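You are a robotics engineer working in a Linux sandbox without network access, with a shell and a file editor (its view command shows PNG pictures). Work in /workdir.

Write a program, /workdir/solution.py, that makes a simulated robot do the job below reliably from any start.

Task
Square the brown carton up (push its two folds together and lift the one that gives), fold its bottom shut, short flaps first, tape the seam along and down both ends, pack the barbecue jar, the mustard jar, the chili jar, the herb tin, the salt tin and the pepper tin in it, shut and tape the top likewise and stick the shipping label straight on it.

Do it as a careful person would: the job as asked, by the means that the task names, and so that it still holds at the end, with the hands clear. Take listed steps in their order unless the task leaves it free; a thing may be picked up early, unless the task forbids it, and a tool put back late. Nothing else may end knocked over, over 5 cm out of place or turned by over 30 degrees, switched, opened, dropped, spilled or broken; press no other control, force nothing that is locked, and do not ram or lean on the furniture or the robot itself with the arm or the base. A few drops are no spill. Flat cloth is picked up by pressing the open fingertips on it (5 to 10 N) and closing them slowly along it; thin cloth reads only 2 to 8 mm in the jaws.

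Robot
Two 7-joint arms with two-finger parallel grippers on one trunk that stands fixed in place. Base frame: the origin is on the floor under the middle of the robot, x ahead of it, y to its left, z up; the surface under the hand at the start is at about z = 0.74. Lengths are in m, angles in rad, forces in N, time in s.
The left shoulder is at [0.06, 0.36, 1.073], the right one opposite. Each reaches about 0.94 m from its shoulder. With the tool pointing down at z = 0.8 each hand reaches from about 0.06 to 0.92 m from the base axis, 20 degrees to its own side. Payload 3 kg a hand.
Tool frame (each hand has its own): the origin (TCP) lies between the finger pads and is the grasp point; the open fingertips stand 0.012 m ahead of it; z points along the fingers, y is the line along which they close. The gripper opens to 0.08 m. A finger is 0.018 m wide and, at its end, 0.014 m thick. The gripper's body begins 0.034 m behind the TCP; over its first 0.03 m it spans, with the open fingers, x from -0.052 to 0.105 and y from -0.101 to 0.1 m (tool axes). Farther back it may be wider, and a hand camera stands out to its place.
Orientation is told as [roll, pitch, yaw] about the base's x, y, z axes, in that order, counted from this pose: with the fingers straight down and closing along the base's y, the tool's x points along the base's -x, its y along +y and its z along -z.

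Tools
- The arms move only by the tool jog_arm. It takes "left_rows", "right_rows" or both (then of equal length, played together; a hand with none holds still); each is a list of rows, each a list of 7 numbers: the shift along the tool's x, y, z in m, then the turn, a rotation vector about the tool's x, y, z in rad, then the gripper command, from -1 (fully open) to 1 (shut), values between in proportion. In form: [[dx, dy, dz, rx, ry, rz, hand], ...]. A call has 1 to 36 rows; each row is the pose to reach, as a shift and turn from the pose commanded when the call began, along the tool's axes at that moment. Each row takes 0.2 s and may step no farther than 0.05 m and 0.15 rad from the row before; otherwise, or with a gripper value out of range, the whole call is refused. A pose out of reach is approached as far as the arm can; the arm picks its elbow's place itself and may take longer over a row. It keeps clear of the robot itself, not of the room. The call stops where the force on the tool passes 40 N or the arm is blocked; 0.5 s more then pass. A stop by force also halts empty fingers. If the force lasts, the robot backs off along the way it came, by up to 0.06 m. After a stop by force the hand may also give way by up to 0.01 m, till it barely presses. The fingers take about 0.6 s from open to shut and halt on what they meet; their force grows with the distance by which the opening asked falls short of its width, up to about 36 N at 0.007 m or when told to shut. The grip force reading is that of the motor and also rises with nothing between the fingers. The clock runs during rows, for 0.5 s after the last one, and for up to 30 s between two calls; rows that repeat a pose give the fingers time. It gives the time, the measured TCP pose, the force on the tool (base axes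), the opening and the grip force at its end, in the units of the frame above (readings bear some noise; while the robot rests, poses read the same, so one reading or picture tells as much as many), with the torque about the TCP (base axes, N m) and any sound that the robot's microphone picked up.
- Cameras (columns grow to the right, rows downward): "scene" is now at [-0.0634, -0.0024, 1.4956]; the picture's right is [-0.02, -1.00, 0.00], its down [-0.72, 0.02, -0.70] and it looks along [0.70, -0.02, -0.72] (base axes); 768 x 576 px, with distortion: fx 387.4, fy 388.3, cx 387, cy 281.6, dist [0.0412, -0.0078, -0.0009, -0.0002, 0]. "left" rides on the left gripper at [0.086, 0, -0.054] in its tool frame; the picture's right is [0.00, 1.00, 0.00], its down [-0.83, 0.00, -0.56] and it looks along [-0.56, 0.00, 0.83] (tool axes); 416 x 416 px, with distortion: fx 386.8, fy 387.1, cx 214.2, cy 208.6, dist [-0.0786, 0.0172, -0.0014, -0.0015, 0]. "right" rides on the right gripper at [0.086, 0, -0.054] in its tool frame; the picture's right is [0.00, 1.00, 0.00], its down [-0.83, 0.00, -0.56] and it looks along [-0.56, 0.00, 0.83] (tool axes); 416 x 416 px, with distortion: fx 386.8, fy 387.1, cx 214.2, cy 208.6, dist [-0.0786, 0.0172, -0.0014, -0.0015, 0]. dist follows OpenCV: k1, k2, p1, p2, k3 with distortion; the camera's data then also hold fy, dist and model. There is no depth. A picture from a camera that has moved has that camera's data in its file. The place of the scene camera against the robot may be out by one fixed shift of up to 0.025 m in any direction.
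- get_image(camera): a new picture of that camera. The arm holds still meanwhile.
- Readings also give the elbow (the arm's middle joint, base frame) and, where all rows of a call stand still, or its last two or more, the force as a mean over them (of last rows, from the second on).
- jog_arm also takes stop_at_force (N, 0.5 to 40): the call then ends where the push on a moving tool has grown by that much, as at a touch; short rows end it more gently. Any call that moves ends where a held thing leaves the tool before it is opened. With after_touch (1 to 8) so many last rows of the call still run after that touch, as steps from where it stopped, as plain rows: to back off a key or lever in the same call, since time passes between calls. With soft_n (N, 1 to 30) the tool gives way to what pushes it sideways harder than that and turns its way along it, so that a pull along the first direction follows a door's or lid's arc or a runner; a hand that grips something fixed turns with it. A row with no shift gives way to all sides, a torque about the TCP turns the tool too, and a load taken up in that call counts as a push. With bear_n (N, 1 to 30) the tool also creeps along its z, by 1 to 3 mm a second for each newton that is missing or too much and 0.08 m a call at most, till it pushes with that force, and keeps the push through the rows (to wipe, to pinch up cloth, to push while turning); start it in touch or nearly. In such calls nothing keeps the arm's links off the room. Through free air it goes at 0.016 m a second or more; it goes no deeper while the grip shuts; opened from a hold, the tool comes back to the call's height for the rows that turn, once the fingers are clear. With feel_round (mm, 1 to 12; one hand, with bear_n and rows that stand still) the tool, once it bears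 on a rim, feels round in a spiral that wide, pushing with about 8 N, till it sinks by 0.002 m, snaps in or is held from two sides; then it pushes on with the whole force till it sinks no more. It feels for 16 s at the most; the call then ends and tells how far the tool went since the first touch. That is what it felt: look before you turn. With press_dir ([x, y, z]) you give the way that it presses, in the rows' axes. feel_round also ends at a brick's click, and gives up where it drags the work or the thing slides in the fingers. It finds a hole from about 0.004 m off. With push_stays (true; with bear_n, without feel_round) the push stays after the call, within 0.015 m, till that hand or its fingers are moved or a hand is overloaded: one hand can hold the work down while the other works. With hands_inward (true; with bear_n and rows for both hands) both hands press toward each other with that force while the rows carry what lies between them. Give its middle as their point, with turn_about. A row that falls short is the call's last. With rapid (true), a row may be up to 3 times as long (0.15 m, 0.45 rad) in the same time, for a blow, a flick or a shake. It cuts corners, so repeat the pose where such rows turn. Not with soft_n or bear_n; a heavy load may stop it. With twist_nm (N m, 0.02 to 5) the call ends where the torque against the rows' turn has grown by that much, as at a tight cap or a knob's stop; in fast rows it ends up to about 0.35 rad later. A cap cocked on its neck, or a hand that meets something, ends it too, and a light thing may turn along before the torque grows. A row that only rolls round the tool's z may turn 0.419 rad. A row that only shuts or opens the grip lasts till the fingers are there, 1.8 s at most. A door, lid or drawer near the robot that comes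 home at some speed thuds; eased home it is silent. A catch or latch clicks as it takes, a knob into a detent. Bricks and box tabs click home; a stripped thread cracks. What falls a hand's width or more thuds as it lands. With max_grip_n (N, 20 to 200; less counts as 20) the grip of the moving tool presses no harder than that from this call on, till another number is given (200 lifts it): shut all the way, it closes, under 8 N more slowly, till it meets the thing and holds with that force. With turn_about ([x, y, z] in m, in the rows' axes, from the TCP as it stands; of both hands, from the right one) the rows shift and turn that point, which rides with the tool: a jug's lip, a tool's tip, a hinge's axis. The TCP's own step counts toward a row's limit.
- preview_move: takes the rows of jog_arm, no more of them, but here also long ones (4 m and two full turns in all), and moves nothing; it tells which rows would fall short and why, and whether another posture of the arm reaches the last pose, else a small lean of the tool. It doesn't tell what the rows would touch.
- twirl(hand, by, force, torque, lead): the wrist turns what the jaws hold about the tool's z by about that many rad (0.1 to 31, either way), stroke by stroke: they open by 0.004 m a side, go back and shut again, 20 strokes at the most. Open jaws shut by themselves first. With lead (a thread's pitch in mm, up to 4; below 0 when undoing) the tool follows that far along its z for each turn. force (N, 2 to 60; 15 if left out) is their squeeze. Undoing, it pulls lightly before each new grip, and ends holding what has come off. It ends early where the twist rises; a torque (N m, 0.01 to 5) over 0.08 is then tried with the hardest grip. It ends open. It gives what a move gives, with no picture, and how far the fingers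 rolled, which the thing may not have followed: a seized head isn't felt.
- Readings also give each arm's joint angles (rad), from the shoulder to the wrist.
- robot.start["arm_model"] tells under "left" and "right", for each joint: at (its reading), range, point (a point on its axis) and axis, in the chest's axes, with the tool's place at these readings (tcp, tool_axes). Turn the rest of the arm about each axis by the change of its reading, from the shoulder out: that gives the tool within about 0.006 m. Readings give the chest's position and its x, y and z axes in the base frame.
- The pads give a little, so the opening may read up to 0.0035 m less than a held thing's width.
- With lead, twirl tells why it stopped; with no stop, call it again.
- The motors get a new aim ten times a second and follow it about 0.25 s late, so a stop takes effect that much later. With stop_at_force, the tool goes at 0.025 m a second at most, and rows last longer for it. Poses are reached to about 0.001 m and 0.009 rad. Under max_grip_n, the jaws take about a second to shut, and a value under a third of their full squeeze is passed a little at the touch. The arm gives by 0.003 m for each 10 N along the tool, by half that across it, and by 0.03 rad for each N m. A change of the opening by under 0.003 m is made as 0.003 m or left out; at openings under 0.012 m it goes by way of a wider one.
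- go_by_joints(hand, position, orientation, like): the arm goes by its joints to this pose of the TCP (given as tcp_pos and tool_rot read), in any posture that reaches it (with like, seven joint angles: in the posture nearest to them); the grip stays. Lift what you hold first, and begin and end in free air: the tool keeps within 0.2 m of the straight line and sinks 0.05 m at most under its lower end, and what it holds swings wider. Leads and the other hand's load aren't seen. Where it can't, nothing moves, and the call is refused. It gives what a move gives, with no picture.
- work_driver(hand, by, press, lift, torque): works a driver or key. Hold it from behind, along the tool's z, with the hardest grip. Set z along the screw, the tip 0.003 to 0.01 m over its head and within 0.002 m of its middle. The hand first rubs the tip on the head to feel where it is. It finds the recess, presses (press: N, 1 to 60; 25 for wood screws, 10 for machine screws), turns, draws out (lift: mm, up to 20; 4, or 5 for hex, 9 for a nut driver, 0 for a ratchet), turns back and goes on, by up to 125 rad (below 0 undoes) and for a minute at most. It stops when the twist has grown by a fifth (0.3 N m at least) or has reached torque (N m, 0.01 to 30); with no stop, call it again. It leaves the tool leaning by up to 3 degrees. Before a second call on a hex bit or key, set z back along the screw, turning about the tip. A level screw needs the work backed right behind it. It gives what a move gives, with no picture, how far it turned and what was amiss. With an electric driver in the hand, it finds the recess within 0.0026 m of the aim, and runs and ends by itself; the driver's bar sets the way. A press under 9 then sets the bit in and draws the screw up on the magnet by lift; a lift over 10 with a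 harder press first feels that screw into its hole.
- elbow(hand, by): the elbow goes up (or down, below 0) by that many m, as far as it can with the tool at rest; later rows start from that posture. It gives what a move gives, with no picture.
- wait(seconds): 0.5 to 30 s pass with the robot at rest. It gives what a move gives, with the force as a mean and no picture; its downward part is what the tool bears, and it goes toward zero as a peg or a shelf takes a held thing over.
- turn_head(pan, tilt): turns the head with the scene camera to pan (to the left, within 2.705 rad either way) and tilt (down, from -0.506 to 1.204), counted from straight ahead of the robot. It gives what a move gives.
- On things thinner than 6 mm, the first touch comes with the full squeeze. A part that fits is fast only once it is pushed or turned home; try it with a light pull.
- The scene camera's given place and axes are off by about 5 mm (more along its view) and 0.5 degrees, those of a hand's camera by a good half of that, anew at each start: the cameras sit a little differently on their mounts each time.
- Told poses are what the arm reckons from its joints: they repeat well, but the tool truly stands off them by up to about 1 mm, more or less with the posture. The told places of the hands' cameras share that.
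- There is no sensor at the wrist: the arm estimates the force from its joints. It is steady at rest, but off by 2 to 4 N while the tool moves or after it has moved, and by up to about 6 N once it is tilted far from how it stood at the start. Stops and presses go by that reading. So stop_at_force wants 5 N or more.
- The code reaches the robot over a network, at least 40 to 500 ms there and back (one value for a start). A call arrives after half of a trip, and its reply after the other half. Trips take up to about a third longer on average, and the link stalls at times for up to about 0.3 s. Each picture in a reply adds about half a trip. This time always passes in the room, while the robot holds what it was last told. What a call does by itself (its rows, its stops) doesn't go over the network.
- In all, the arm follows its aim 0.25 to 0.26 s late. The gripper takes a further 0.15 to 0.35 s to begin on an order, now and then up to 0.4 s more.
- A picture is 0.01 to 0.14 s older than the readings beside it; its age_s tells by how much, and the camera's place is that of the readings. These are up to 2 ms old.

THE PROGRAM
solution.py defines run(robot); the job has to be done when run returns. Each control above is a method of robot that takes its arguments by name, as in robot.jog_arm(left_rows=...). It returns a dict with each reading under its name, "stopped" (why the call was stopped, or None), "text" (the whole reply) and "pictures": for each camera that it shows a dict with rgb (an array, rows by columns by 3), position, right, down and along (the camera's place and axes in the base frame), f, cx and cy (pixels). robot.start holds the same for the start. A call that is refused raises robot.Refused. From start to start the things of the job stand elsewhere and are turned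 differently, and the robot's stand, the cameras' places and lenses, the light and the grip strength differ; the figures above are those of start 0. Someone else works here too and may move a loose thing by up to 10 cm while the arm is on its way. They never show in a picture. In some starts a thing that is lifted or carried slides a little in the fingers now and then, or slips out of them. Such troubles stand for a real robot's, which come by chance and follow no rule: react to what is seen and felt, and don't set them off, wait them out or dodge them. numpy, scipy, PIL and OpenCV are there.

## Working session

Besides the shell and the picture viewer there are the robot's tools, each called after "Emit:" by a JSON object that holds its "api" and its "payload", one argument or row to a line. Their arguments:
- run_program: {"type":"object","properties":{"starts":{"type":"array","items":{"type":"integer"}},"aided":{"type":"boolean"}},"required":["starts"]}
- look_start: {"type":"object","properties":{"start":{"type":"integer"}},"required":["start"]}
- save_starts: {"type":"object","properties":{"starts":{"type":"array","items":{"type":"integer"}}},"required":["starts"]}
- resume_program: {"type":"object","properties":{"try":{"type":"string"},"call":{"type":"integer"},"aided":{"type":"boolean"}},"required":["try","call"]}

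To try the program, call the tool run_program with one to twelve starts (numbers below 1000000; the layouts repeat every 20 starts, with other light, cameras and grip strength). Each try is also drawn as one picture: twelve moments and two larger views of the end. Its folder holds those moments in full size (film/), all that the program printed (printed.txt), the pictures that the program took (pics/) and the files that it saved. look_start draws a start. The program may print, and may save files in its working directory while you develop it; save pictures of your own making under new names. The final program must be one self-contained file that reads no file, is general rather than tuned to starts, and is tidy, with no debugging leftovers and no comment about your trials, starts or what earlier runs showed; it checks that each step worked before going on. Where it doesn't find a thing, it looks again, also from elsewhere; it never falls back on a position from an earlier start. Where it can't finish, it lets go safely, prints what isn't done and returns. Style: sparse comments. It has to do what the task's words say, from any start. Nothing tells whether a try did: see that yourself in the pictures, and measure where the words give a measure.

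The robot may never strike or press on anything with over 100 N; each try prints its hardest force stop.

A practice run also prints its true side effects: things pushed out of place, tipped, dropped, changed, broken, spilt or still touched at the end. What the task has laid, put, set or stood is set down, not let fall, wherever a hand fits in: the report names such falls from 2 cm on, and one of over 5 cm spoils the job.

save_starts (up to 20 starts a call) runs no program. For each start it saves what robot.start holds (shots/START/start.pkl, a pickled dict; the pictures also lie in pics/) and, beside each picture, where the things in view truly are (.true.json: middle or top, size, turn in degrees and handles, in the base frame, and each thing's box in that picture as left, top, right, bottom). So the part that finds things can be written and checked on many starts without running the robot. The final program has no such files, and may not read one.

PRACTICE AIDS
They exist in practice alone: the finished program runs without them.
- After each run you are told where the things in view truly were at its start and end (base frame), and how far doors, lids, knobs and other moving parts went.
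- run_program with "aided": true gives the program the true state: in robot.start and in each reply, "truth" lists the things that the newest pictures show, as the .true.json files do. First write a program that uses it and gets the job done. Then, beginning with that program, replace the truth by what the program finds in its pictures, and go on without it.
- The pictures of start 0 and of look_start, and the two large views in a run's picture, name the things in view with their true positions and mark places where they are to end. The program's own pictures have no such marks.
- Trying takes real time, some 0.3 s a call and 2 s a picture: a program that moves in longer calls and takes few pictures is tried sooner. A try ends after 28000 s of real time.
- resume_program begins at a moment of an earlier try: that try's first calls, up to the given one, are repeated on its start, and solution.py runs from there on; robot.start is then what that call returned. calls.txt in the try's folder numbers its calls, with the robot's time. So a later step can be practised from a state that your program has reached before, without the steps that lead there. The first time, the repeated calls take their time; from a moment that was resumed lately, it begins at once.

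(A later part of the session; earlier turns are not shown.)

Emit:
{"api": "run_program", "payload": {
  "starts": [119,120,121,122,123,124,125,126,127,128,129,131],
  "aided": true
}}

```text
start 119: the program ran to its end; ended at 1167 s after 716 calls; force stops 0; side effects: none; picture: runs/103_start119/film.png
truly, at the start (base frame, m): brown carton middle [0.475, 0.051, 0.742], turned -73.0 degrees; barbecue jar middle [0.658, 0.303, 0.777], turned -168.0 degrees; brown carton inside top [0.432, 0.038, 0.828], turned -73.0 degrees; mustard jar middle [0.5, 0.252, 0.777], turned -99.0 degrees; chili jar middle [0.579, 0.504, 0.777], turned -18.0 degrees; herb tin middle [0.417, 0.287, 0.769], turned 139.0 degrees; salt tin middle [0.698, 0.187, 0.769], turned -164.0 degrees; pepper tin middle [0.74, 0.285, 0.769], turned 152.0 degrees; shipping label middle [0.64, -0.495, 0.815], turned -91.0 degrees; brown carton back wall middle [0.524, -0.112, 0.752], turned to 178.0 degrees (shut 90.0, open 0.0); brown carton back top flap middle [0.613, -0.086, 0.752], turned to 0.0 degrees (shut 90.0, open 0.0); brown carton back bottom flap middle [0.434, -0.139, 0.752], turned to 0.0 degrees (shut 90.0, open 0.0); red tape gun middle [0.602, -0.308, 0.769], turned -1.0 degrees; brown carton front top flap middle [0.565, 0.077, 0.742], turned to 0.0 degrees (shut 90.0, open 0.0); brown carton front bottom flap middle [0.385, 0.024, 0.742], turned to 0.0 degrees (shut 90.0, open 0.0); brown carton left wall middle [0.465, 0.084, 0.749], turned to 2.0 degrees (shut 90.0, open 0.0)
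truly, at the end (base frame, m): brown carton middle [0.474, 0.044, 0.792], turned 31.0 degrees; shipping label middle [0.546, -0.061, 0.845], turned -59.0 degrees
truly, parts that move: brown carton back wall turns from 90 (shut) to 0 (open) degrees: 178 at the start, 47.4 to 178 on the way, 90.2 at the end; brown carton back top flap turns from 90 (shut) to 0 (open) degrees: 0 at the start, -110.5 to 90.3 on the way, 90.2 at the end; brown carton back bottom flap turns from 90 (shut) to 0 (open) degrees: 0 at the start, -109.8 to 90.3 on the way, 90 at the end; brown carton front top flap turns from 90 (shut) to 0 (open) degrees: 0 at the start, -112.8 to 90.3 on the way, 90.2 at the end; brown carton front bottom flap turns from 90 (shut) to 0 (open) degrees: 0 at the start, -111.2 to 90.3 on the way, 90 at the end; brown carton left wall turns from 90 (shut) to 0 (open) degrees: 2 at the start, 2 to 132.6 on the way, 89.8 at the end; brown carton left top flap turns from 90 (shut) to 0 (open) degrees: 0 at the start, -122.4 to 102.8 on the way, 89.9 at the end; brown carton left bottom flap turns from 90 (shut) to 0 (open) degrees: 0 at the start, 0 to 101.2 on the way, 89.7 at the end
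pack the barbecue jar: the barbecue jar has moved
stick the label on: a move fell short (out of reach)
END take the hands away

start 120: the program ran to its end; ended at 1309 s after 665 calls; force stops 0; side effects: none; picture: runs/103_start120/film.png
truly, at the start (base frame, m): brown carton middle [0.512, 0.084, 0.742], turned -61.0 degrees; barbecue jar middle [0.465, 0.264, 0.777], turned 22.0 degrees; brown carton inside top [0.473, 0.062, 0.828], turned -61.0 degrees; mustard jar middle [0.435, 0.365, 0.777], turned 168.0 degrees; chili jar middle [0.551, 0.35, 0.777], turned -133.0 degrees; herb tin middle [0.716, 0.383, 0.769], turned 56.0 degrees; salt tin middle [0.562, 0.464, 0.769], turned 70.0 degrees; pepper tin middle [0.732, 0.114, 0.769], turned 121.0 degrees; shipping label middle [0.65, -0.486, 0.815], turned -91.0 degrees; brown carton back bottom flap middle [0.511, -0.11, 0.752], turned to 0.0 degrees (shut 90.0, open 0.0); brown carton back wall middle [0.594, -0.065, 0.752], turned to 178.0 degrees (shut 90.0, open 0.0); brown carton front bottom flap middle [0.43, 0.039, 0.742], turned to 0.0 degrees (shut 90.0, open 0.0); brown carton left bottom flap middle [0.417, 0.072, 0.749], turned to 0.0 degrees (shut 90.0, open 0.0); brown carton left wall middle [0.496, 0.115, 0.749], turned to 2.0 degrees (shut 90.0, open 0.0); brown carton back top flap middle [0.676, -0.021, 0.752], turned to 0.0 degrees (shut 90.0, open 0.0); brown carton front top flap middle [0.595, 0.129, 0.742], turned to 0.0 degrees (shut 90.0, open 0.0)
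truly, at the end (base frame, m): brown carton middle [0.474, 0.083, 0.792], turned 31.0 degrees; shipping label middle [0.543, -0.024, 0.845], turned -59.0 degrees
truly, parts that move: brown carton back bottom flap turns from 90 (shut) to 0 (open) degrees: 0 at the start, -110 to 90.3 on the way, 90 at the end; brown carton back wall turns from 90 (shut) to 0 (open) degrees: 178 at the start, 47.1 to 178 on the way, 91.2 at the end; brown carton front bottom flap turns from 90 (shut) to 0 (open) degrees: 0 at the start, -110.9 to 90.3 on the way, 90 at the end; brown carton left bottom flap turns from 90 (shut) to 0 (open) degrees: 0 at the start, -0.4 to 101.5 on the way, 89.7 at the end; brown carton left wall turns from 90 (shut) to 0 (open) degrees: 2 at the start, 2 to 132.9 on the way, 88.7 at the end; brown carton back top flap turns from 90 (shut) to 0 (open) degrees: 0 at the start, -110.5 to 90.3 on the way, 90.2 at the end; brown carton front top flap turns from 90 (shut) to 0 (open) degrees: 0 at the start, -112.3 to 90.3 on the way, 90.2 at the end; brown carton left top flap turns from 90 (shut) to 0 (open) degrees: 0 at the start, -123 to 102.2 on the way, 89.9 at the end
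clear the work place: the barbecue jar has moved
END take the hands away

start 121: the program ran to its end; ended at 837 s after 528 calls; force stops 7, the hardest at 40 N; side effects: none; picture: runs/103_start121/film.png
truly, at the start (base frame, m): brown carton middle [0.57, 0.038, 0.742], turned -84.0 degrees; barbecue jar middle [0.435, 0.185, 0.777], turned 87.0 degrees; brown carton inside top [0.525, 0.034, 0.828], turned -84.0 degrees; mustard jar middle [0.772, 0.131, 0.777], turned 60.0 degrees; chili jar middle [0.611, 0.214, 0.777], turned -107.0 degrees; herb tin middle [0.473, 0.408, 0.769], turned 137.0 degrees; salt tin middle [0.515, 0.24, 0.769], turned 163.0 degrees; pepper tin middle [0.654, 0.36, 0.769], turned 146.0 degrees; shipping label middle [0.626, -0.569, 0.815], turned -99.0 degrees; brown carton back top flap middle [0.679, -0.122, 0.752], turned to 0.0 degrees (shut 90.0, open 0.0); brown carton back wall middle [0.586, -0.131, 0.752], turned to 178.0 degrees (shut 90.0, open 0.0); brown carton back bottom flap middle [0.493, -0.14, 0.752], turned to 0.0 degrees (shut 90.0, open 0.0); brown carton front top flap middle [0.663, 0.047, 0.742], turned to 0.0 degrees (shut 90.0, open 0.0); brown carton left top flap middle [0.656, 0.082, 0.749], turned to 0.0 degrees (shut 90.0, open 0.0); brown carton left wall middle [0.566, 0.073, 0.749], turned to 2.0 degrees (shut 90.0, open 0.0); brown carton front bottom flap middle [0.476, 0.029, 0.742], turned to 0.0 degrees (shut 90.0, open 0.0)
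truly, at the end (base frame, m): brown carton middle [0.5, 0.032, 0.876], turned -152.0 degrees; barbecue jar middle [0.554, 0.347, 0.777], turned 90.0 degrees; brown carton inside top [0.541, -0.045, 0.921], turned -152.0 degrees; mustard jar middle [0.772, 0.131, 0.777], turned 60.0 degrees; chili jar middle [0.704, 0.227, 0.777], turned -104.0 degrees; herb tin middle [0.473, 0.408, 0.769], turned 137.0 degrees; salt tin middle [0.464, 0.297, 0.769], turned 153.0 degrees; pepper tin middle [0.654, 0.36, 0.769], turned 146.0 degrees; shipping label middle [0.626, -0.569, 0.815], turned -99.0 degrees; brown carton back bottom flap middle [0.567, -0.096, 0.958], turned to 44.4 degrees (shut 90.0, open 0.0); brown carton front bottom flap middle [0.514, 0.005, 0.958], turned to 44.3 degrees (shut 90.0, open 0.0); brown carton right bottom flap middle [0.471, -0.082, 0.926], turned to 86.8 degrees (shut 90.0, open 0.0); brown carton right wall middle [0.433, -0.102, 0.876], turned to 89.9 degrees (shut 90.0, open 0.0); brown carton left bottom flap middle [0.61, -0.009, 0.926], turned to 86.8 degrees (shut 90.0, open 0.0); brown carton back wall middle [0.581, -0.122, 0.876], turned to 90.1 degrees (shut 90.0, open 0.0); brown carton left wall middle [0.649, 0.011, 0.876], turned to 89.9 degrees (shut 90.0, open 0.0)
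truly, parts that move: brown carton back top flap turns from 90 (shut) to 0 (open) degrees: 0 at the start, 0 to 0.6 on the way, 0.1 at the end; brown carton back wall turns from 90 (shut) to 0 (open) degrees: 178 at the start, 47.5 to 178 on the way, 90.1 at the end; brown carton back bottom flap turns from 90 (shut) to 0 (open) degrees: 0 at the start, -109.1 to 90.3 on the way, 44.4 at the end; brown carton front top flap turns from 90 (shut) to 0 (open) degrees: 0 at the start, 0 to 0.6 on the way, 0.6 at the end; brown carton left top flap turns from 90 (shut) to 0 (open) degrees: 0 at the start, 0 to 0 on the way, -0 at the end; brown carton left wall turns from 90 (shut) to 0 (open) degrees: 2 at the start, 2 to 132.5 on the way, 89.9 at the end; brown carton front bottom flap turns from 90 (shut) to 0 (open) degrees: 0 at the start, -112.3 to 90.3 on the way, 44.3 at the end; brown carton left bottom flap turns from 90 (shut) to 0 (open) degrees: 0 at the start, -0.1 to 101.7 on the way, 86.8 at the end
tape the bottom: a move fell short (stopped in row 10 (right hand): the held thing left the tool; the commanded pose is now the measured one)
tape the bottom: a move fell short (stopped in row 5 (right hand): the force on the tool passed its limit at 40 N (the readings are from after the sto
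tape the bottom: a move fell short (stopped in row 5 (right hand): the force on the tool passed its limit at 40 N (the readings are from after the sto
tape the bottom: a move fell short (stopped in row 5 (right hand): the force on the tool passed its limit at 40 N (the readings are from after the sto
tape the bottom: a move fell short (stopped in row 5 (right hand): the force on the tool passed its limit at 40 N (the readings are from after the sto
tape the bottom: a move fell short (stopped in row 5 (right hand): the force on the tool passed its limit at 40 N (the readings are from after the sto
tape the bottom: a move fell short (stopped in row 5 (right hand): the force on the tool passed its limit at 40 N (the readings are from after the sto
tape the bottom: a move fell short (stopped in row 5 (right hand): the force on the tool passed its limit at 40 N (the readings are from after the sto
FAILED in tape the bottom Trouble('gave up')

start 122: the program ran to its end; ended at 1252 s after 699 calls; force stops 0; side effects: none; picture: runs/103_start122/film.png
truly, at the start (base frame, m): brown carton middle [0.535, 0.135, 0.742], turned -90.0 degrees; barbecue jar middle [0.67, 0.317, 0.777], turned 88.0 degrees; brown carton inside top [0.49, 0.135, 0.828], turned -90.0 degrees; mustard jar middle [0.725, 0.414, 0.777], turned -127.0 degrees; chili jar middle [0.518, 0.335, 0.777], turned -136.0 degrees; herb tin middle [0.463, 0.454, 0.769], turned 24.0 degrees; salt tin middle [0.589, 0.512, 0.769], turned 24.0 degrees; pepper tin middle [0.72, 0.122, 0.769], turned 31.0 degrees; shipping label middle [0.61, -0.41, 0.815], turned -90.0 degrees; brown carton back top flap middle [0.629, -0.035, 0.752], turned to 0.0 degrees (shut 90.0, open 0.0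); brown carton back wall middle [0.535, -0.035, 0.752], turned to 178.0 degrees (shut 90.0, open 0.0); brown carton front top flap middle [0.629, 0.135, 0.742], turned to 0.0 degrees (shut 90.0, open 0.0); leaflet middle [0.914, 0.05, 0.873], turned -90.0 degrees; brown carton back bottom flap middle [0.441, -0.035, 0.752], turned to 0.0 degrees (shut 90.0, open 0.0); brown carton left top flap middle [0.625, 0.17, 0.749], turned to 0.0 degrees (shut 90.0, open 0.0); brown carton left bottom flap middle [0.445, 0.17, 0.749], turned to 0.0 degrees (shut 90.0, open 0.0)
truly, at the end (base frame, m): brown carton middle [0.473, 0.092, 0.792], turned 30.0 degrees; shipping label middle [0.547, -0.014, 0.845], turned -59.0 degrees
truly, parts that move: brown carton back top flap turns from 90 (shut) to 0 (open) degrees: 0 at the start, -110.3 to 90.3 on the way, 90.2 at the end; brown carton back wall turns from 90 (shut) to 0 (open) degrees: 178 at the start, 48 to 178 on the way, 92.2 at the end; brown carton front top flap turns from 90 (shut) to 0 (open) degrees: 0 at the start, -112.3 to 90.3 on the way, 90.2 at the end; brown carton back bottom flap turns from 90 (shut) to 0 (open) degrees: 0 at the start, -108.5 to 90.3 on the way, 90 at the end; brown carton left top flap turns from 90 (shut) to 0 (open) degrees: 0 at the start, -122.8 to 101 on the way, 89.9 at the end; brown carton left bottom flap turns from 90 (shut) to 0 (open) degrees: 0 at the start, 0 to 102.3 on the way, 89.7 at the end; brown carton right bottom flap turns from 90 (shut) to 0 (open) degrees: -0 at the start, -0 to 100 on the way, 89.7 at the end; brown carton front bottom flap turns from 90 (shut) to 0 (open) degrees: 0 at the start, -112.3 to 90.3 on the way, 90 at the end
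pack the pepper tin: a move fell short (stopped in row 5 (left hand): the held thing left the tool; the commanded pose is now the measured one)
END take the hands away

start 123: the program ran to its end; ended at 1169 s after 683 calls; force stops 0; side effects: none; picture: runs/103_start123/film.png
truly, at the start (base frame, m): brown carton middle [0.585, 0.135, 0.742], turned -90.0 degrees; barbecue jar middle [0.417, 0.307, 0.777], turned 112.0 degrees; brown carton inside top [0.54, 0.135, 0.828], turned -90.0 degrees; mustard jar middle [0.588, 0.349, 0.777], turned -132.0 degrees; chili jar middle [0.678, 0.365, 0.777], turned 127.0 degrees; herb tin middle [0.502, 0.483, 0.769], turned -10.0 degrees; salt tin middle [0.583, 0.492, 0.769], turned 85.0 degrees; pepper tin middle [0.663, 0.483, 0.769], turned -163.0 degrees; shipping label middle [0.66, -0.41, 0.815], turned -90.0 degrees; brown carton back bottom flap middle [0.491, -0.035, 0.752], turned to 0.0 degrees (shut 90.0, open 0.0); brown carton back wall middle [0.585, -0.035, 0.752], turned to 178.0 degrees (shut 90.0, open 0.0); brown carton front bottom flap middle [0.491, 0.135, 0.742], turned to 0.0 degrees (shut 90.0, open 0.0); brown carton back top flap middle [0.679, -0.035, 0.752], turned to 0.0 degrees (shut 90.0, open 0.0); brown carton left bottom flap middle [0.495, 0.17, 0.749], turned to 0.0 degrees (shut 90.0, open 0.0); brown carton left wall middle [0.585, 0.17, 0.749], turned to 2.0 degrees (shut 90.0, open 0.0); red tape gun middle [0.584, -0.261, 0.769], turned 10.0 degrees
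truly, at the end (base frame, m): brown carton middle [0.501, 0.1, 0.792], turned 26.0 degrees; shipping label middle [0.567, -0.006, 0.845], turned -66.0 degrees
truly, parts that move: brown carton back bottom flap turns from 90 (shut) to 0 (open) degrees: 0 at the start, -109.8 to 90.3 on the way, 90 at the end; brown carton back wall turns from 90 (shut) to 0 (open) degrees: 178 at the start, 47.4 to 178 on the way, 92.2 at the end; brown carton front bottom flap turns from 90 (shut) to 0 (open) degrees: 0 at the start, -111 to 90.3 on the way, 90 at the end; brown carton back top flap turns from 90 (shut) to 0 (open) degrees: 0 at the start, -110 to 90.3 on the way, 90.2 at the end; brown carton left bottom flap turns from 90 (shut) to 0 (open) degrees: 0 at the start, 0 to 100.3 on the way, 89.7 at the end; brown carton left wall turns from 90 (shut) to 0 (open) degrees: 2 at the start, 2 to 132.6 on the way, 87.8 at the end; brown carton right bottom flap turns from 90 (shut) to 0 (open) degrees: -0 at the start, -0 to 100.3 on the way, 89.7 at the end; brown carton left top flap turns from 90 (shut) to 0 (open) degrees: 0 at the start, -122.5 to 102.1 on the way, 89.9 at the end
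pack the barbecue jar: the barbecue jar has moved
pack the chili jar: the chili jar has moved
END take the hands away

start 124: the program ran to its end; ended at 1144 s after 657 calls; force stops 0; side effects: none; picture: runs/103_start124/film.png
truly, at the start (base frame, m): brown carton middle [0.585, 0.035, 0.742], turned -90.0 degrees; barbecue jar middle [0.671, 0.405, 0.777], turned -100.0 degrees; brown carton inside top [0.54, 0.035, 0.828], turned -90.0 degrees; mustard jar middle [0.768, 0.135, 0.777], turned 111.0 degrees; chili jar middle [0.772, -0.035, 0.777], turned 102.0 degrees; herb tin middle [0.582, 0.281, 0.769], turned 166.0 degrees; salt tin middle [0.483, 0.392, 0.769], turned 5.0 degrees; pepper tin middle [0.716, 0.299, 0.769], turned 125.0 degrees; shipping label middle [0.66, -0.51, 0.815], turned -90.0 degrees; brown carton back bottom flap middle [0.491, -0.135, 0.752], turned to 0.0 degrees (shut 90.0, open 0.0); brown carton right bottom flap middle [0.495, -0.17, 0.745], turned to -0.0 degrees (shut 90.0, open 0.0); brown carton back wall middle [0.585, -0.135, 0.752], turned to 178.0 degrees (shut 90.0, open 0.0); brown carton front bottom flap middle [0.491, 0.035, 0.742], turned to 0.0 degrees (shut 90.0, open 0.0); brown carton left bottom flap middle [0.495, 0.07, 0.749], turned to 0.0 degrees (shut 90.0, open 0.0); brown carton left wall middle [0.585, 0.07, 0.749], turned to 2.0 degrees (shut 90.0, open 0.0); brown carton back top flap middle [0.679, -0.135, 0.752], turned to 0.0 degrees (shut 90.0, open 0.0)
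truly, at the end (base frame, m): brown carton middle [0.499, 0.023, 0.792], turned 29.0 degrees; shipping label middle [0.562, -0.09, 0.845], turned -61.0 degrees
truly, parts that move: brown carton back bottom flap turns from 90 (shut) to 0 (open) degrees: 0 at the start, -109.7 to 90.3 on the way, 90 at the end; brown carton right bottom flap turns from 90 (shut) to 0 (open) degrees: -0 at the start, -0.2 to 100.4 on the way, 89.7 at the end; brown carton back wall turns from 90 (shut) to 0 (open) degrees: 178 at the start, 47.3 to 178 on the way, 90.2 at the end; brown carton front bottom flap turns from 90 (shut) to 0 (open) degrees: 0 at the start, -111.8 to 90.3 on the way, 90 at the end; brown carton left bottom flap turns from 90 (shut) to 0 (open) degrees: 0 at the start, -0.3 to 100.9 on the way, 89.7 at the end; brown carton left wall turns from 90 (shut) to 0 (open) degrees: 2 at the start, 2 to 132.7 on the way, 89.8 at the end; brown carton back top flap turns from 90 (shut) to 0 (open) degrees: 0 at the start, -110.2 to 90.3 on the way, 90.2 at the end; brown carton left top flap turns from 90 (shut) to 0 (open) degrees: 0 at the start, -122.7 to 102.6 on the way, 89.9 at the end
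pack the chili jar: the chili jar has moved
stick the label on: a move fell short (out of reach)
END take the hands away

start 125: the program ran to its end; ended at 1341 s after 654 calls; force stops 0; side effects: none; picture: runs/103_start125/film.png
truly, at the start (base frame, m): barbecue jar middle [0.557, 0.36, 0.777], turned 21.0 degrees; brown carton inside top [0.44, -0.015, 0.828], turned -90.0 degrees; mustard jar middle [0.566, 0.267, 0.777], turned -2.0 degrees; chili jar middle [0.673, 0.063, 0.777], turned 95.0 degrees; herb tin middle [0.639, 0.19, 0.769], turned -44.0 degrees; salt tin middle [0.486, 0.218, 0.769], turned -149.0 degrees; pepper tin middle [0.64, 0.307, 0.769], turned 97.0 degrees; shipping label middle [0.56, -0.56, 0.815], turned -90.0 degrees; brown carton back wall middle [0.485, -0.185, 0.752], turned to 178.0 degrees (shut 90.0, open 0.0); brown carton back top flap middle [0.579, -0.185, 0.752], turned to 0.0 degrees (shut 90.0, open 0.0); brown carton back bottom flap middle [0.391, -0.185, 0.752], turned to 0.0 degrees (shut 90.0, open 0.0); brown carton front top flap middle [0.579, -0.015, 0.742], turned to 0.0 degrees (shut 90.0, open 0.0); brown carton left wall middle [0.485, 0.02, 0.749], turned to 2.0 degrees (shut 90.0, open 0.0); brown carton left top flap middle [0.575, 0.02, 0.749], turned to 0.0 degrees (shut 90.0, open 0.0); brown carton front bottom flap middle [0.391, -0.015, 0.742], turned to 0.0 degrees (shut 90.0, open 0.0); brown carton left bottom flap middle [0.395, 0.02, 0.749], turned to 0.0 degrees (shut 90.0, open 0.0)
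truly, at the end (base frame, m): brown carton middle [0.469, 0.025, 0.792], turned 32.0 degrees; shipping label middle [0.54, -0.08, 0.845], turned -58.0 degrees; red tape gun middle [0.486, -0.412, 0.769], turned 10.0 degrees
truly, parts that move: brown carton back wall turns from 90 (shut) to 0 (open) degrees: 178 at the start, 46.7 to 178 on the way, 92.2 at the end; brown carton back top flap turns from 90 (shut) to 0 (open) degrees: 0 at the start, -109 to 90.3 on the way, 90.2 at the end; brown carton back bottom flap turns from 90 (shut) to 0 (open) degrees: 0 at the start, -110 to 90.3 on the way, 90 at the end; brown carton front top flap turns from 90 (shut) to 0 (open) degrees: 0 at the start, -112.2 to 90.3 on the way, 90.2 at the end; brown carton left wall turns from 90 (shut) to 0 (open) degrees: 2 at the start, 2 to 133.3 on the way, 87.8 at the end; brown carton left top flap turns from 90 (shut) to 0 (open) degrees: 0 at the start, -122.4 to 101.5 on the way, 89.9 at the end; brown carton front bottom flap turns from 90 (shut) to 0 (open) degrees: 0 at the start, -111.1 to 90.3 on the way, 90 at the end; brown carton left bottom flap turns from 90 (shut) to 0 (open) degrees: 0 at the start, 0 to 99.4 on the way, 89.7 at the end
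clear the work place: a move fell short (stopped in row 5 (left hand): the held thing left the tool; the commanded pose is now the measured one)
END take the hands away

start 126: the program ran to its end; ended at 1355 s after 652 calls; force stops 0; side effects: none; picture: runs/103_start126/film.png
truly, at the start (base frame, m): brown carton middle [0.677, 0.0, 0.742], turned -98.0 degrees; barbecue jar middle [0.647, 0.296, 0.777], turned -136.0 degrees; brown carton inside top [0.633, 0.006, 0.828], turned -98.0 degrees; mustard jar middle [0.597, 0.207, 0.777], turned -13.0 degrees; chili jar middle [0.825, 0.217, 0.777], turned 161.0 degrees; herb tin middle [0.637, 0.394, 0.769], turned -154.0 degrees; salt tin middle [0.496, 0.239, 0.769], turned -9.0 degrees; pepper tin middle [0.733, 0.369, 0.769], turned -159.0 degrees; shipping label middle [0.583, -0.546, 0.815], turned -60.0 degrees; brown carton back bottom flap middle [0.559, -0.155, 0.752], turned to 0.0 degrees (shut 90.0, open 0.0); brown carton right bottom flap middle [0.558, -0.19, 0.745], turned to -0.0 degrees (shut 90.0, open 0.0); brown carton back wall middle [0.652, -0.168, 0.752], turned to 178.0 degrees (shut 90.0, open 0.0); brown carton back top flap middle [0.745, -0.182, 0.752], turned to 0.0 degrees (shut 90.0, open 0.0); brown carton front bottom flap middle [0.584, 0.013, 0.742], turned to 0.0 degrees (shut 90.0, open 0.0); red tape gun middle [0.651, -0.372, 0.769], turned 0.0 degrees; brown carton left bottom flap middle [0.593, 0.048, 0.749], turned to 0.0 degrees (shut 90.0, open 0.0)
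truly, at the end (base frame, m): brown carton middle [0.537, 0.05, 0.792], turned 25.0 degrees; shipping label middle [0.594, -0.068, 0.845], turned -65.0 degrees
truly, parts that move: brown carton back bottom flap turns from 90 (shut) to 0 (open) degrees: 0 at the start, -110.5 to 90.3 on the way, 90 at the end; brown carton right bottom flap turns from 90 (shut) to 0 (open) degrees: -0 at the start, -0 to 101.4 on the way, 89.7 at the end; brown carton back wall turns from 90 (shut) to 0 (open) degrees: 178 at the start, 47.2 to 178 on the way, 90.2 at the end; brown carton back top flap turns from 90 (shut) to 0 (open) degrees: 0 at the start, -110 to 90.3 on the way, 90.2 at the end; brown carton front bottom flap turns from 90 (shut) to 0 (open) degrees: 0 at the start, -110.6 to 90.3 on the way, 90 at the end; brown carton left bottom flap turns from 90 (shut) to 0 (open) degrees: 0 at the start, -0.3 to 101.4 on the way, 89.7 at the end; brown carton left wall turns from 90 (shut) to 0 (open) degrees: 2 at the start, 2 to 132.8 on the way, 89.8 at the end; brown carton left top flap turns from 90 (shut) to 0 (open) degrees: 0 at the start, -122.8 to 102 on the way, 89.9 at the end
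END take the hands away

start 127: the program ran to its end; ended at 1149 s after 660 calls; force stops 0; side effects: none; picture: runs/103_start127/film.png
truly, at the start (base frame, m): brown carton middle [0.635, 0.035, 0.742], turned -90.0 degrees; barbecue jar middle [0.475, 0.208, 0.777], turned 119.0 degrees; brown carton inside top [0.59, 0.035, 0.828], turned -90.0 degrees; mustard jar middle [0.526, 0.408, 0.777], turned 84.0 degrees; chili jar middle [0.788, 0.212, 0.777], turned 157.0 degrees; herb tin middle [0.491, 0.33, 0.769], turned 177.0 degrees; salt tin middle [0.621, 0.337, 0.769], turned -174.0 degrees; pepper tin middle [0.824, 0.04, 0.769], turned -138.0 degrees; shipping label middle [0.71, -0.51, 0.815], turned -90.0 degrees; brown carton back wall middle [0.635, -0.135, 0.752], turned to 178.0 degrees (shut 90.0, open 0.0); brown carton back bottom flap middle [0.541, -0.135, 0.752], turned to 0.0 degrees (shut 90.0, open 0.0); brown carton back top flap middle [0.729, -0.135, 0.752], turned to 0.0 degrees (shut 90.0, open 0.0); brown carton right bottom flap middle [0.545, -0.17, 0.745], turned to -0.0 degrees (shut 90.0, open 0.0); red tape gun middle [0.634, -0.361, 0.769], turned 10.0 degrees; brown carton left wall middle [0.635, 0.07, 0.749], turned to 2.0 degrees (shut 90.0, open 0.0); brown carton front bottom flap middle [0.541, 0.035, 0.742], turned to 0.0 degrees (shut 90.0, open 0.0)
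truly, at the end (base frame, m): brown carton middle [0.532, 0.048, 0.792], turned 24.0 degrees; shipping label middle [0.585, -0.065, 0.845], turned -66.0 degrees
truly, parts that move: brown carton back wall turns from 90 (shut) to 0 (open) degrees: 178 at the start, 47.3 to 178 on the way, 92.3 at the end; brown carton back bottom flap turns from 90 (shut) to 0 (open) degrees: 0 at the start, -109.3 to 90.3 on the way, 90 at the end; brown carton back top flap turns from 90 (shut) to 0 (open) degrees: 0 at the start, -109.7 to 90.3 on the way, 90.2 at the end; brown carton right bottom flap turns from 90 (shut) to 0 (open) degrees: -0 at the start, -0 to 102.4 on the way, 89.7 at the end; brown carton left wall turns from 90 (shut) to 0 (open) degrees: 2 at the start, 2 to 132.7 on the way, 87.7 at the end; brown carton front bottom flap turns from 90 (shut) to 0 (open) degrees: 0 at the start, -111.2 to 90.3 on the way, 90 at the end; brown carton left bottom flap turns from 90 (shut) to 0 (open) degrees: 0 at the start, 0 to 102 on the way, 89.7 at the end; brown carton left top flap turns from 90 (shut) to 0 (open) degrees: 0 at the start, -122 to 101.2 on the way, 89.9 at the end
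pack the barbecue jar: the barbecue jar has moved
END take the hands away

start 128: the program ran to its end; ended at 1092 s after 671 calls; force stops 0; side effects: none; picture: runs/103_start128/film.png
truly, at the start (base frame, m): brown carton middle [0.455, -0.023, 0.742], turned -79.0 degrees; barbecue jar middle [0.366, 0.253, 0.777], turned 128.0 degrees; brown carton inside top [0.412, -0.031, 0.828], turned -79.0 degrees; mustard jar middle [0.423, 0.34, 0.777], turned -105.0 degrees; chili jar middle [0.671, -0.009, 0.777], turned 131.0 degrees; herb tin middle [0.561, 0.23, 0.769], turned 112.0 degrees; salt tin middle [0.477, 0.199, 0.769], turned 140.0 degrees; pepper tin middle [0.637, 0.271, 0.769], turned 90.0 degrees; shipping label middle [0.498, -0.589, 0.815], turned -74.0 degrees; brown carton back wall middle [0.488, -0.189, 0.752], turned to 178.0 degrees (shut 90.0, open 0.0); brown carton back top flap middle [0.58, -0.171, 0.752], turned to 0.0 degrees (shut 90.0, open 0.0); brown carton front top flap middle [0.548, -0.005, 0.742], turned to 0.0 degrees (shut 90.0, open 0.0); brown carton left wall middle [0.449, 0.012, 0.749], turned to 2.0 degrees (shut 90.0, open 0.0); brown carton left top flap middle [0.537, 0.029, 0.749], turned to 0.0 degrees (shut 90.0, open 0.0); brown carton back bottom flap middle [0.396, -0.207, 0.752], turned to 0.0 degrees (shut 90.0, open 0.0); brown carton front bottom flap middle [0.363, -0.041, 0.742], turned to 0.0 degrees (shut 90.0, open 0.0)
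truly, at the end (base frame, m): brown carton middle [0.473, 0.023, 0.792], turned 32.0 degrees; shipping label middle [0.546, -0.08, 0.845], turned -58.0 degrees; label feeder middle [0.523, -0.582, 0.777], turned -74.0 degrees
truly, parts that move: brown carton back wall turns from 90 (shut) to 0 (open) degrees: 178 at the start, 47.6 to 178 on the way, 91.1 at the end; brown carton back top flap turns from 90 (shut) to 0 (open) degrees: 0 at the start, -108.8 to 90.3 on the way, 90.2 at the end; brown carton front top flap turns from 90 (shut) to 0 (open) degrees: 0 at the start, -111.4 to 90.3 on the way, 90.2 at the end; brown carton left wall turns from 90 (shut) to 0 (open) degrees: 2 at the start, 2 to 132.4 on the way, 88.9 at the end; brown carton left top flap turns from 90 (shut) to 0 (open) degrees: 0 at the start, -123.2 to 102.4 on the way, 89.9 at the end; brown carton back bottom flap turns from 90 (shut) to 0 (open) degrees: 0 at the start, -108.2 to 90.3 on the way, 90 at the end; brown carton front bottom flap turns from 90 (shut) to 0 (open) degrees: 0 at the start, -111.3 to 90.3 on the way, 90 at the end; brown carton left bottom flap turns from 90 (shut) to 0 (open) degrees: 0 at the start, -0.2 to 100.3 on the way, 89.7 at the end
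END take the hands away

start 129: the program ran to its end; ended at 1164 s after 696 calls; force stops 0; side effects: none; picture: runs/103_start129/film.png
truly, at the start (base frame, m): brown carton middle [0.46, -0.076, 0.742], turned -102.0 degrees; barbecue jar middle [0.346, 0.117, 0.777], turned -92.0 degrees; brown carton inside top [0.416, -0.066, 0.828], turned -102.0 degrees; mustard jar middle [0.543, 0.105, 0.777], turned -172.0 degrees; chili jar middle [0.432, 0.271, 0.777], turned -162.0 degrees; herb tin middle [0.453, 0.141, 0.769], turned 4.0 degrees; salt tin middle [0.535, 0.269, 0.769], turned 177.0 degrees; pepper tin middle [0.612, 0.3, 0.769], turned 110.0 degrees; shipping label middle [0.446, -0.664, 0.815], turned -80.0 degrees; brown carton back top flap middle [0.515, -0.262, 0.752], turned to 0.0 degrees (shut 90.0, open 0.0); leaflet middle [0.826, -0.122, 0.873], turned -84.0 degrees; brown carton front top flap middle [0.551, -0.096, 0.742], turned to 0.0 degrees (shut 90.0, open 0.0); brown carton left top flap middle [0.555, -0.061, 0.749], turned to 0.0 degrees (shut 90.0, open 0.0); brown carton back wall middle [0.424, -0.242, 0.752], turned to 178.0 degrees (shut 90.0, open 0.0); red tape gun middle [0.537, -0.446, 0.769], turned 4.0 degrees; brown carton left wall middle [0.467, -0.042, 0.749], turned to 2.0 degrees (shut 90.0, open 0.0)
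truly, at the end (base frame, m): brown carton middle [0.472, 0.023, 0.792], turned 31.0 degrees; shipping label middle [0.545, -0.078, 0.845], turned -59.0 degrees; label feeder middle [0.472, -0.659, 0.777], turned -80.0 degrees; red tape gun middle [0.537, -0.447, 0.769], turned 4.0 degrees
truly, parts that move: brown carton back top flap turns from 90 (shut) to 0 (open) degrees: 0 at the start, -109.3 to 90.3 on the way, 90.2 at the end; brown carton front top flap turns from 90 (shut) to 0 (open) degrees: 0 at the start, -112.5 to 90.3 on the way, 90.2 at the end; brown carton left top flap turns from 90 (shut) to 0 (open) degrees: 0 at the start, -121.9 to 101.5 on the way, 89.9 at the end; brown carton back wall turns from 90 (shut) to 0 (open) degrees: 178 at the start, 47.8 to 178 on the way, 92.2 at the end; brown carton left wall turns from 90 (shut) to 0 (open) degrees: 2 at the start, 2 to 132.2 on the way, 87.8 at the end; brown carton left bottom flap turns from 90 (shut) to 0 (open) degrees: 0 at the start, -0.7 to 101.7 on the way, 89.7 at the end; brown carton front bottom flap turns from 90 (shut) to 0 (open) degrees: 0 at the start, -111.9 to 90.3 on the way, 90 at the end; brown carton back bottom flap turns from 90 (shut) to 0 (open) degrees: 0 at the start, -108.7 to 90.3 on the way, 90 at the end
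tape the bottom: a move fell short (stopped in row 12 (right hand): the held thing left the tool; the commanded pose is now the measured one)
END take the hands away

start 131: the program ran to its end; ended at 1156 s after 718 calls; force stops 0; side effects: none; picture: runs/103_start131/film.png
truly, at the start (base frame, m): barbecue jar middle [0.346, 0.262, 0.777], turned 147.0 degrees; brown carton inside top [0.375, -0.048, 0.828], turned -75.0 degrees; mustard jar middle [0.427, 0.173, 0.777], turned 6.0 degrees; chili jar middle [0.569, 0.246, 0.777], turned 2.0 degrees; herb tin middle [0.301, 0.145, 0.769], turned 83.0 degrees; salt tin middle [0.552, 0.141, 0.769], turned -26.0 degrees; pepper tin middle [0.481, 0.309, 0.769], turned 132.0 degrees; shipping label middle [0.437, -0.573, 0.815], turned -99.0 degrees; brown carton back top flap middle [0.551, -0.178, 0.752], turned to 0.0 degrees (shut 90.0, open 0.0); brown carton back wall middle [0.461, -0.202, 0.752], turned to 178.0 degrees (shut 90.0, open 0.0); brown carton back bottom flap middle [0.37, -0.225, 0.752], turned to 0.0 degrees (shut 90.0, open 0.0); brown carton front top flap middle [0.509, -0.014, 0.742], turned to 0.0 degrees (shut 90.0, open 0.0); brown carton left top flap middle [0.496, 0.019, 0.749], turned to 0.0 degrees (shut 90.0, open 0.0); leaflet middle [0.781, -0.097, 0.873], turned -81.0 degrees; brown carton left wall middle [0.409, -0.003, 0.749], turned to 2.0 degrees (shut 90.0, open 0.0); brown carton front bottom flap middle [0.327, -0.061, 0.742], turned to 0.0 degrees (shut 90.0, open 0.0)
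truly, at the end (base frame, m): brown carton middle [0.421, 0.076, 0.792], turned 37.0 degrees; shipping label middle [0.497, -0.025, 0.845], turned -53.0 degrees; label feeder middle [0.463, -0.577, 0.777], turned -99.0 degrees
truly, parts that move: brown carton back top flap turns from 90 (shut) to 0 (open) degrees: 0 at the start, -110 to 90.3 on the way, 90.2 at the end; brown carton back wall turns from 90 (shut) to 0 (open) degrees: 178 at the start, 48 to 178 on the way, 92.3 at the end; brown carton back bottom flap turns from 90 (shut) to 0 (open) degrees: 0 at the start, -108.9 to 90.3 on the way, 90 at the end; brown carton front top flap turns from 90 (shut) to 0 (open) degrees: 0 at the start, -111.6 to 90.3 on the way, 90.2 at the end; brown carton left top flap turns from 90 (shut) to 0 (open) degrees: 0 at the start, -122.9 to 101.4 on the way, 89.9 at the end; brown carton left wall turns from 90 (shut) to 0 (open) degrees: 2 at the start, 2 to 132 on the way, 87.7 at the end; brown carton front bottom flap turns from 90 (shut) to 0 (open) degrees: 0 at the start, -111.8 to 90.3 on the way, 90 at the end; brown carton left bottom flap turns from 90 (shut) to 0 (open) degrees: 0 at the start, -0.1 to 100.4 on the way, 89.7 at the end
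END take the hands away
```

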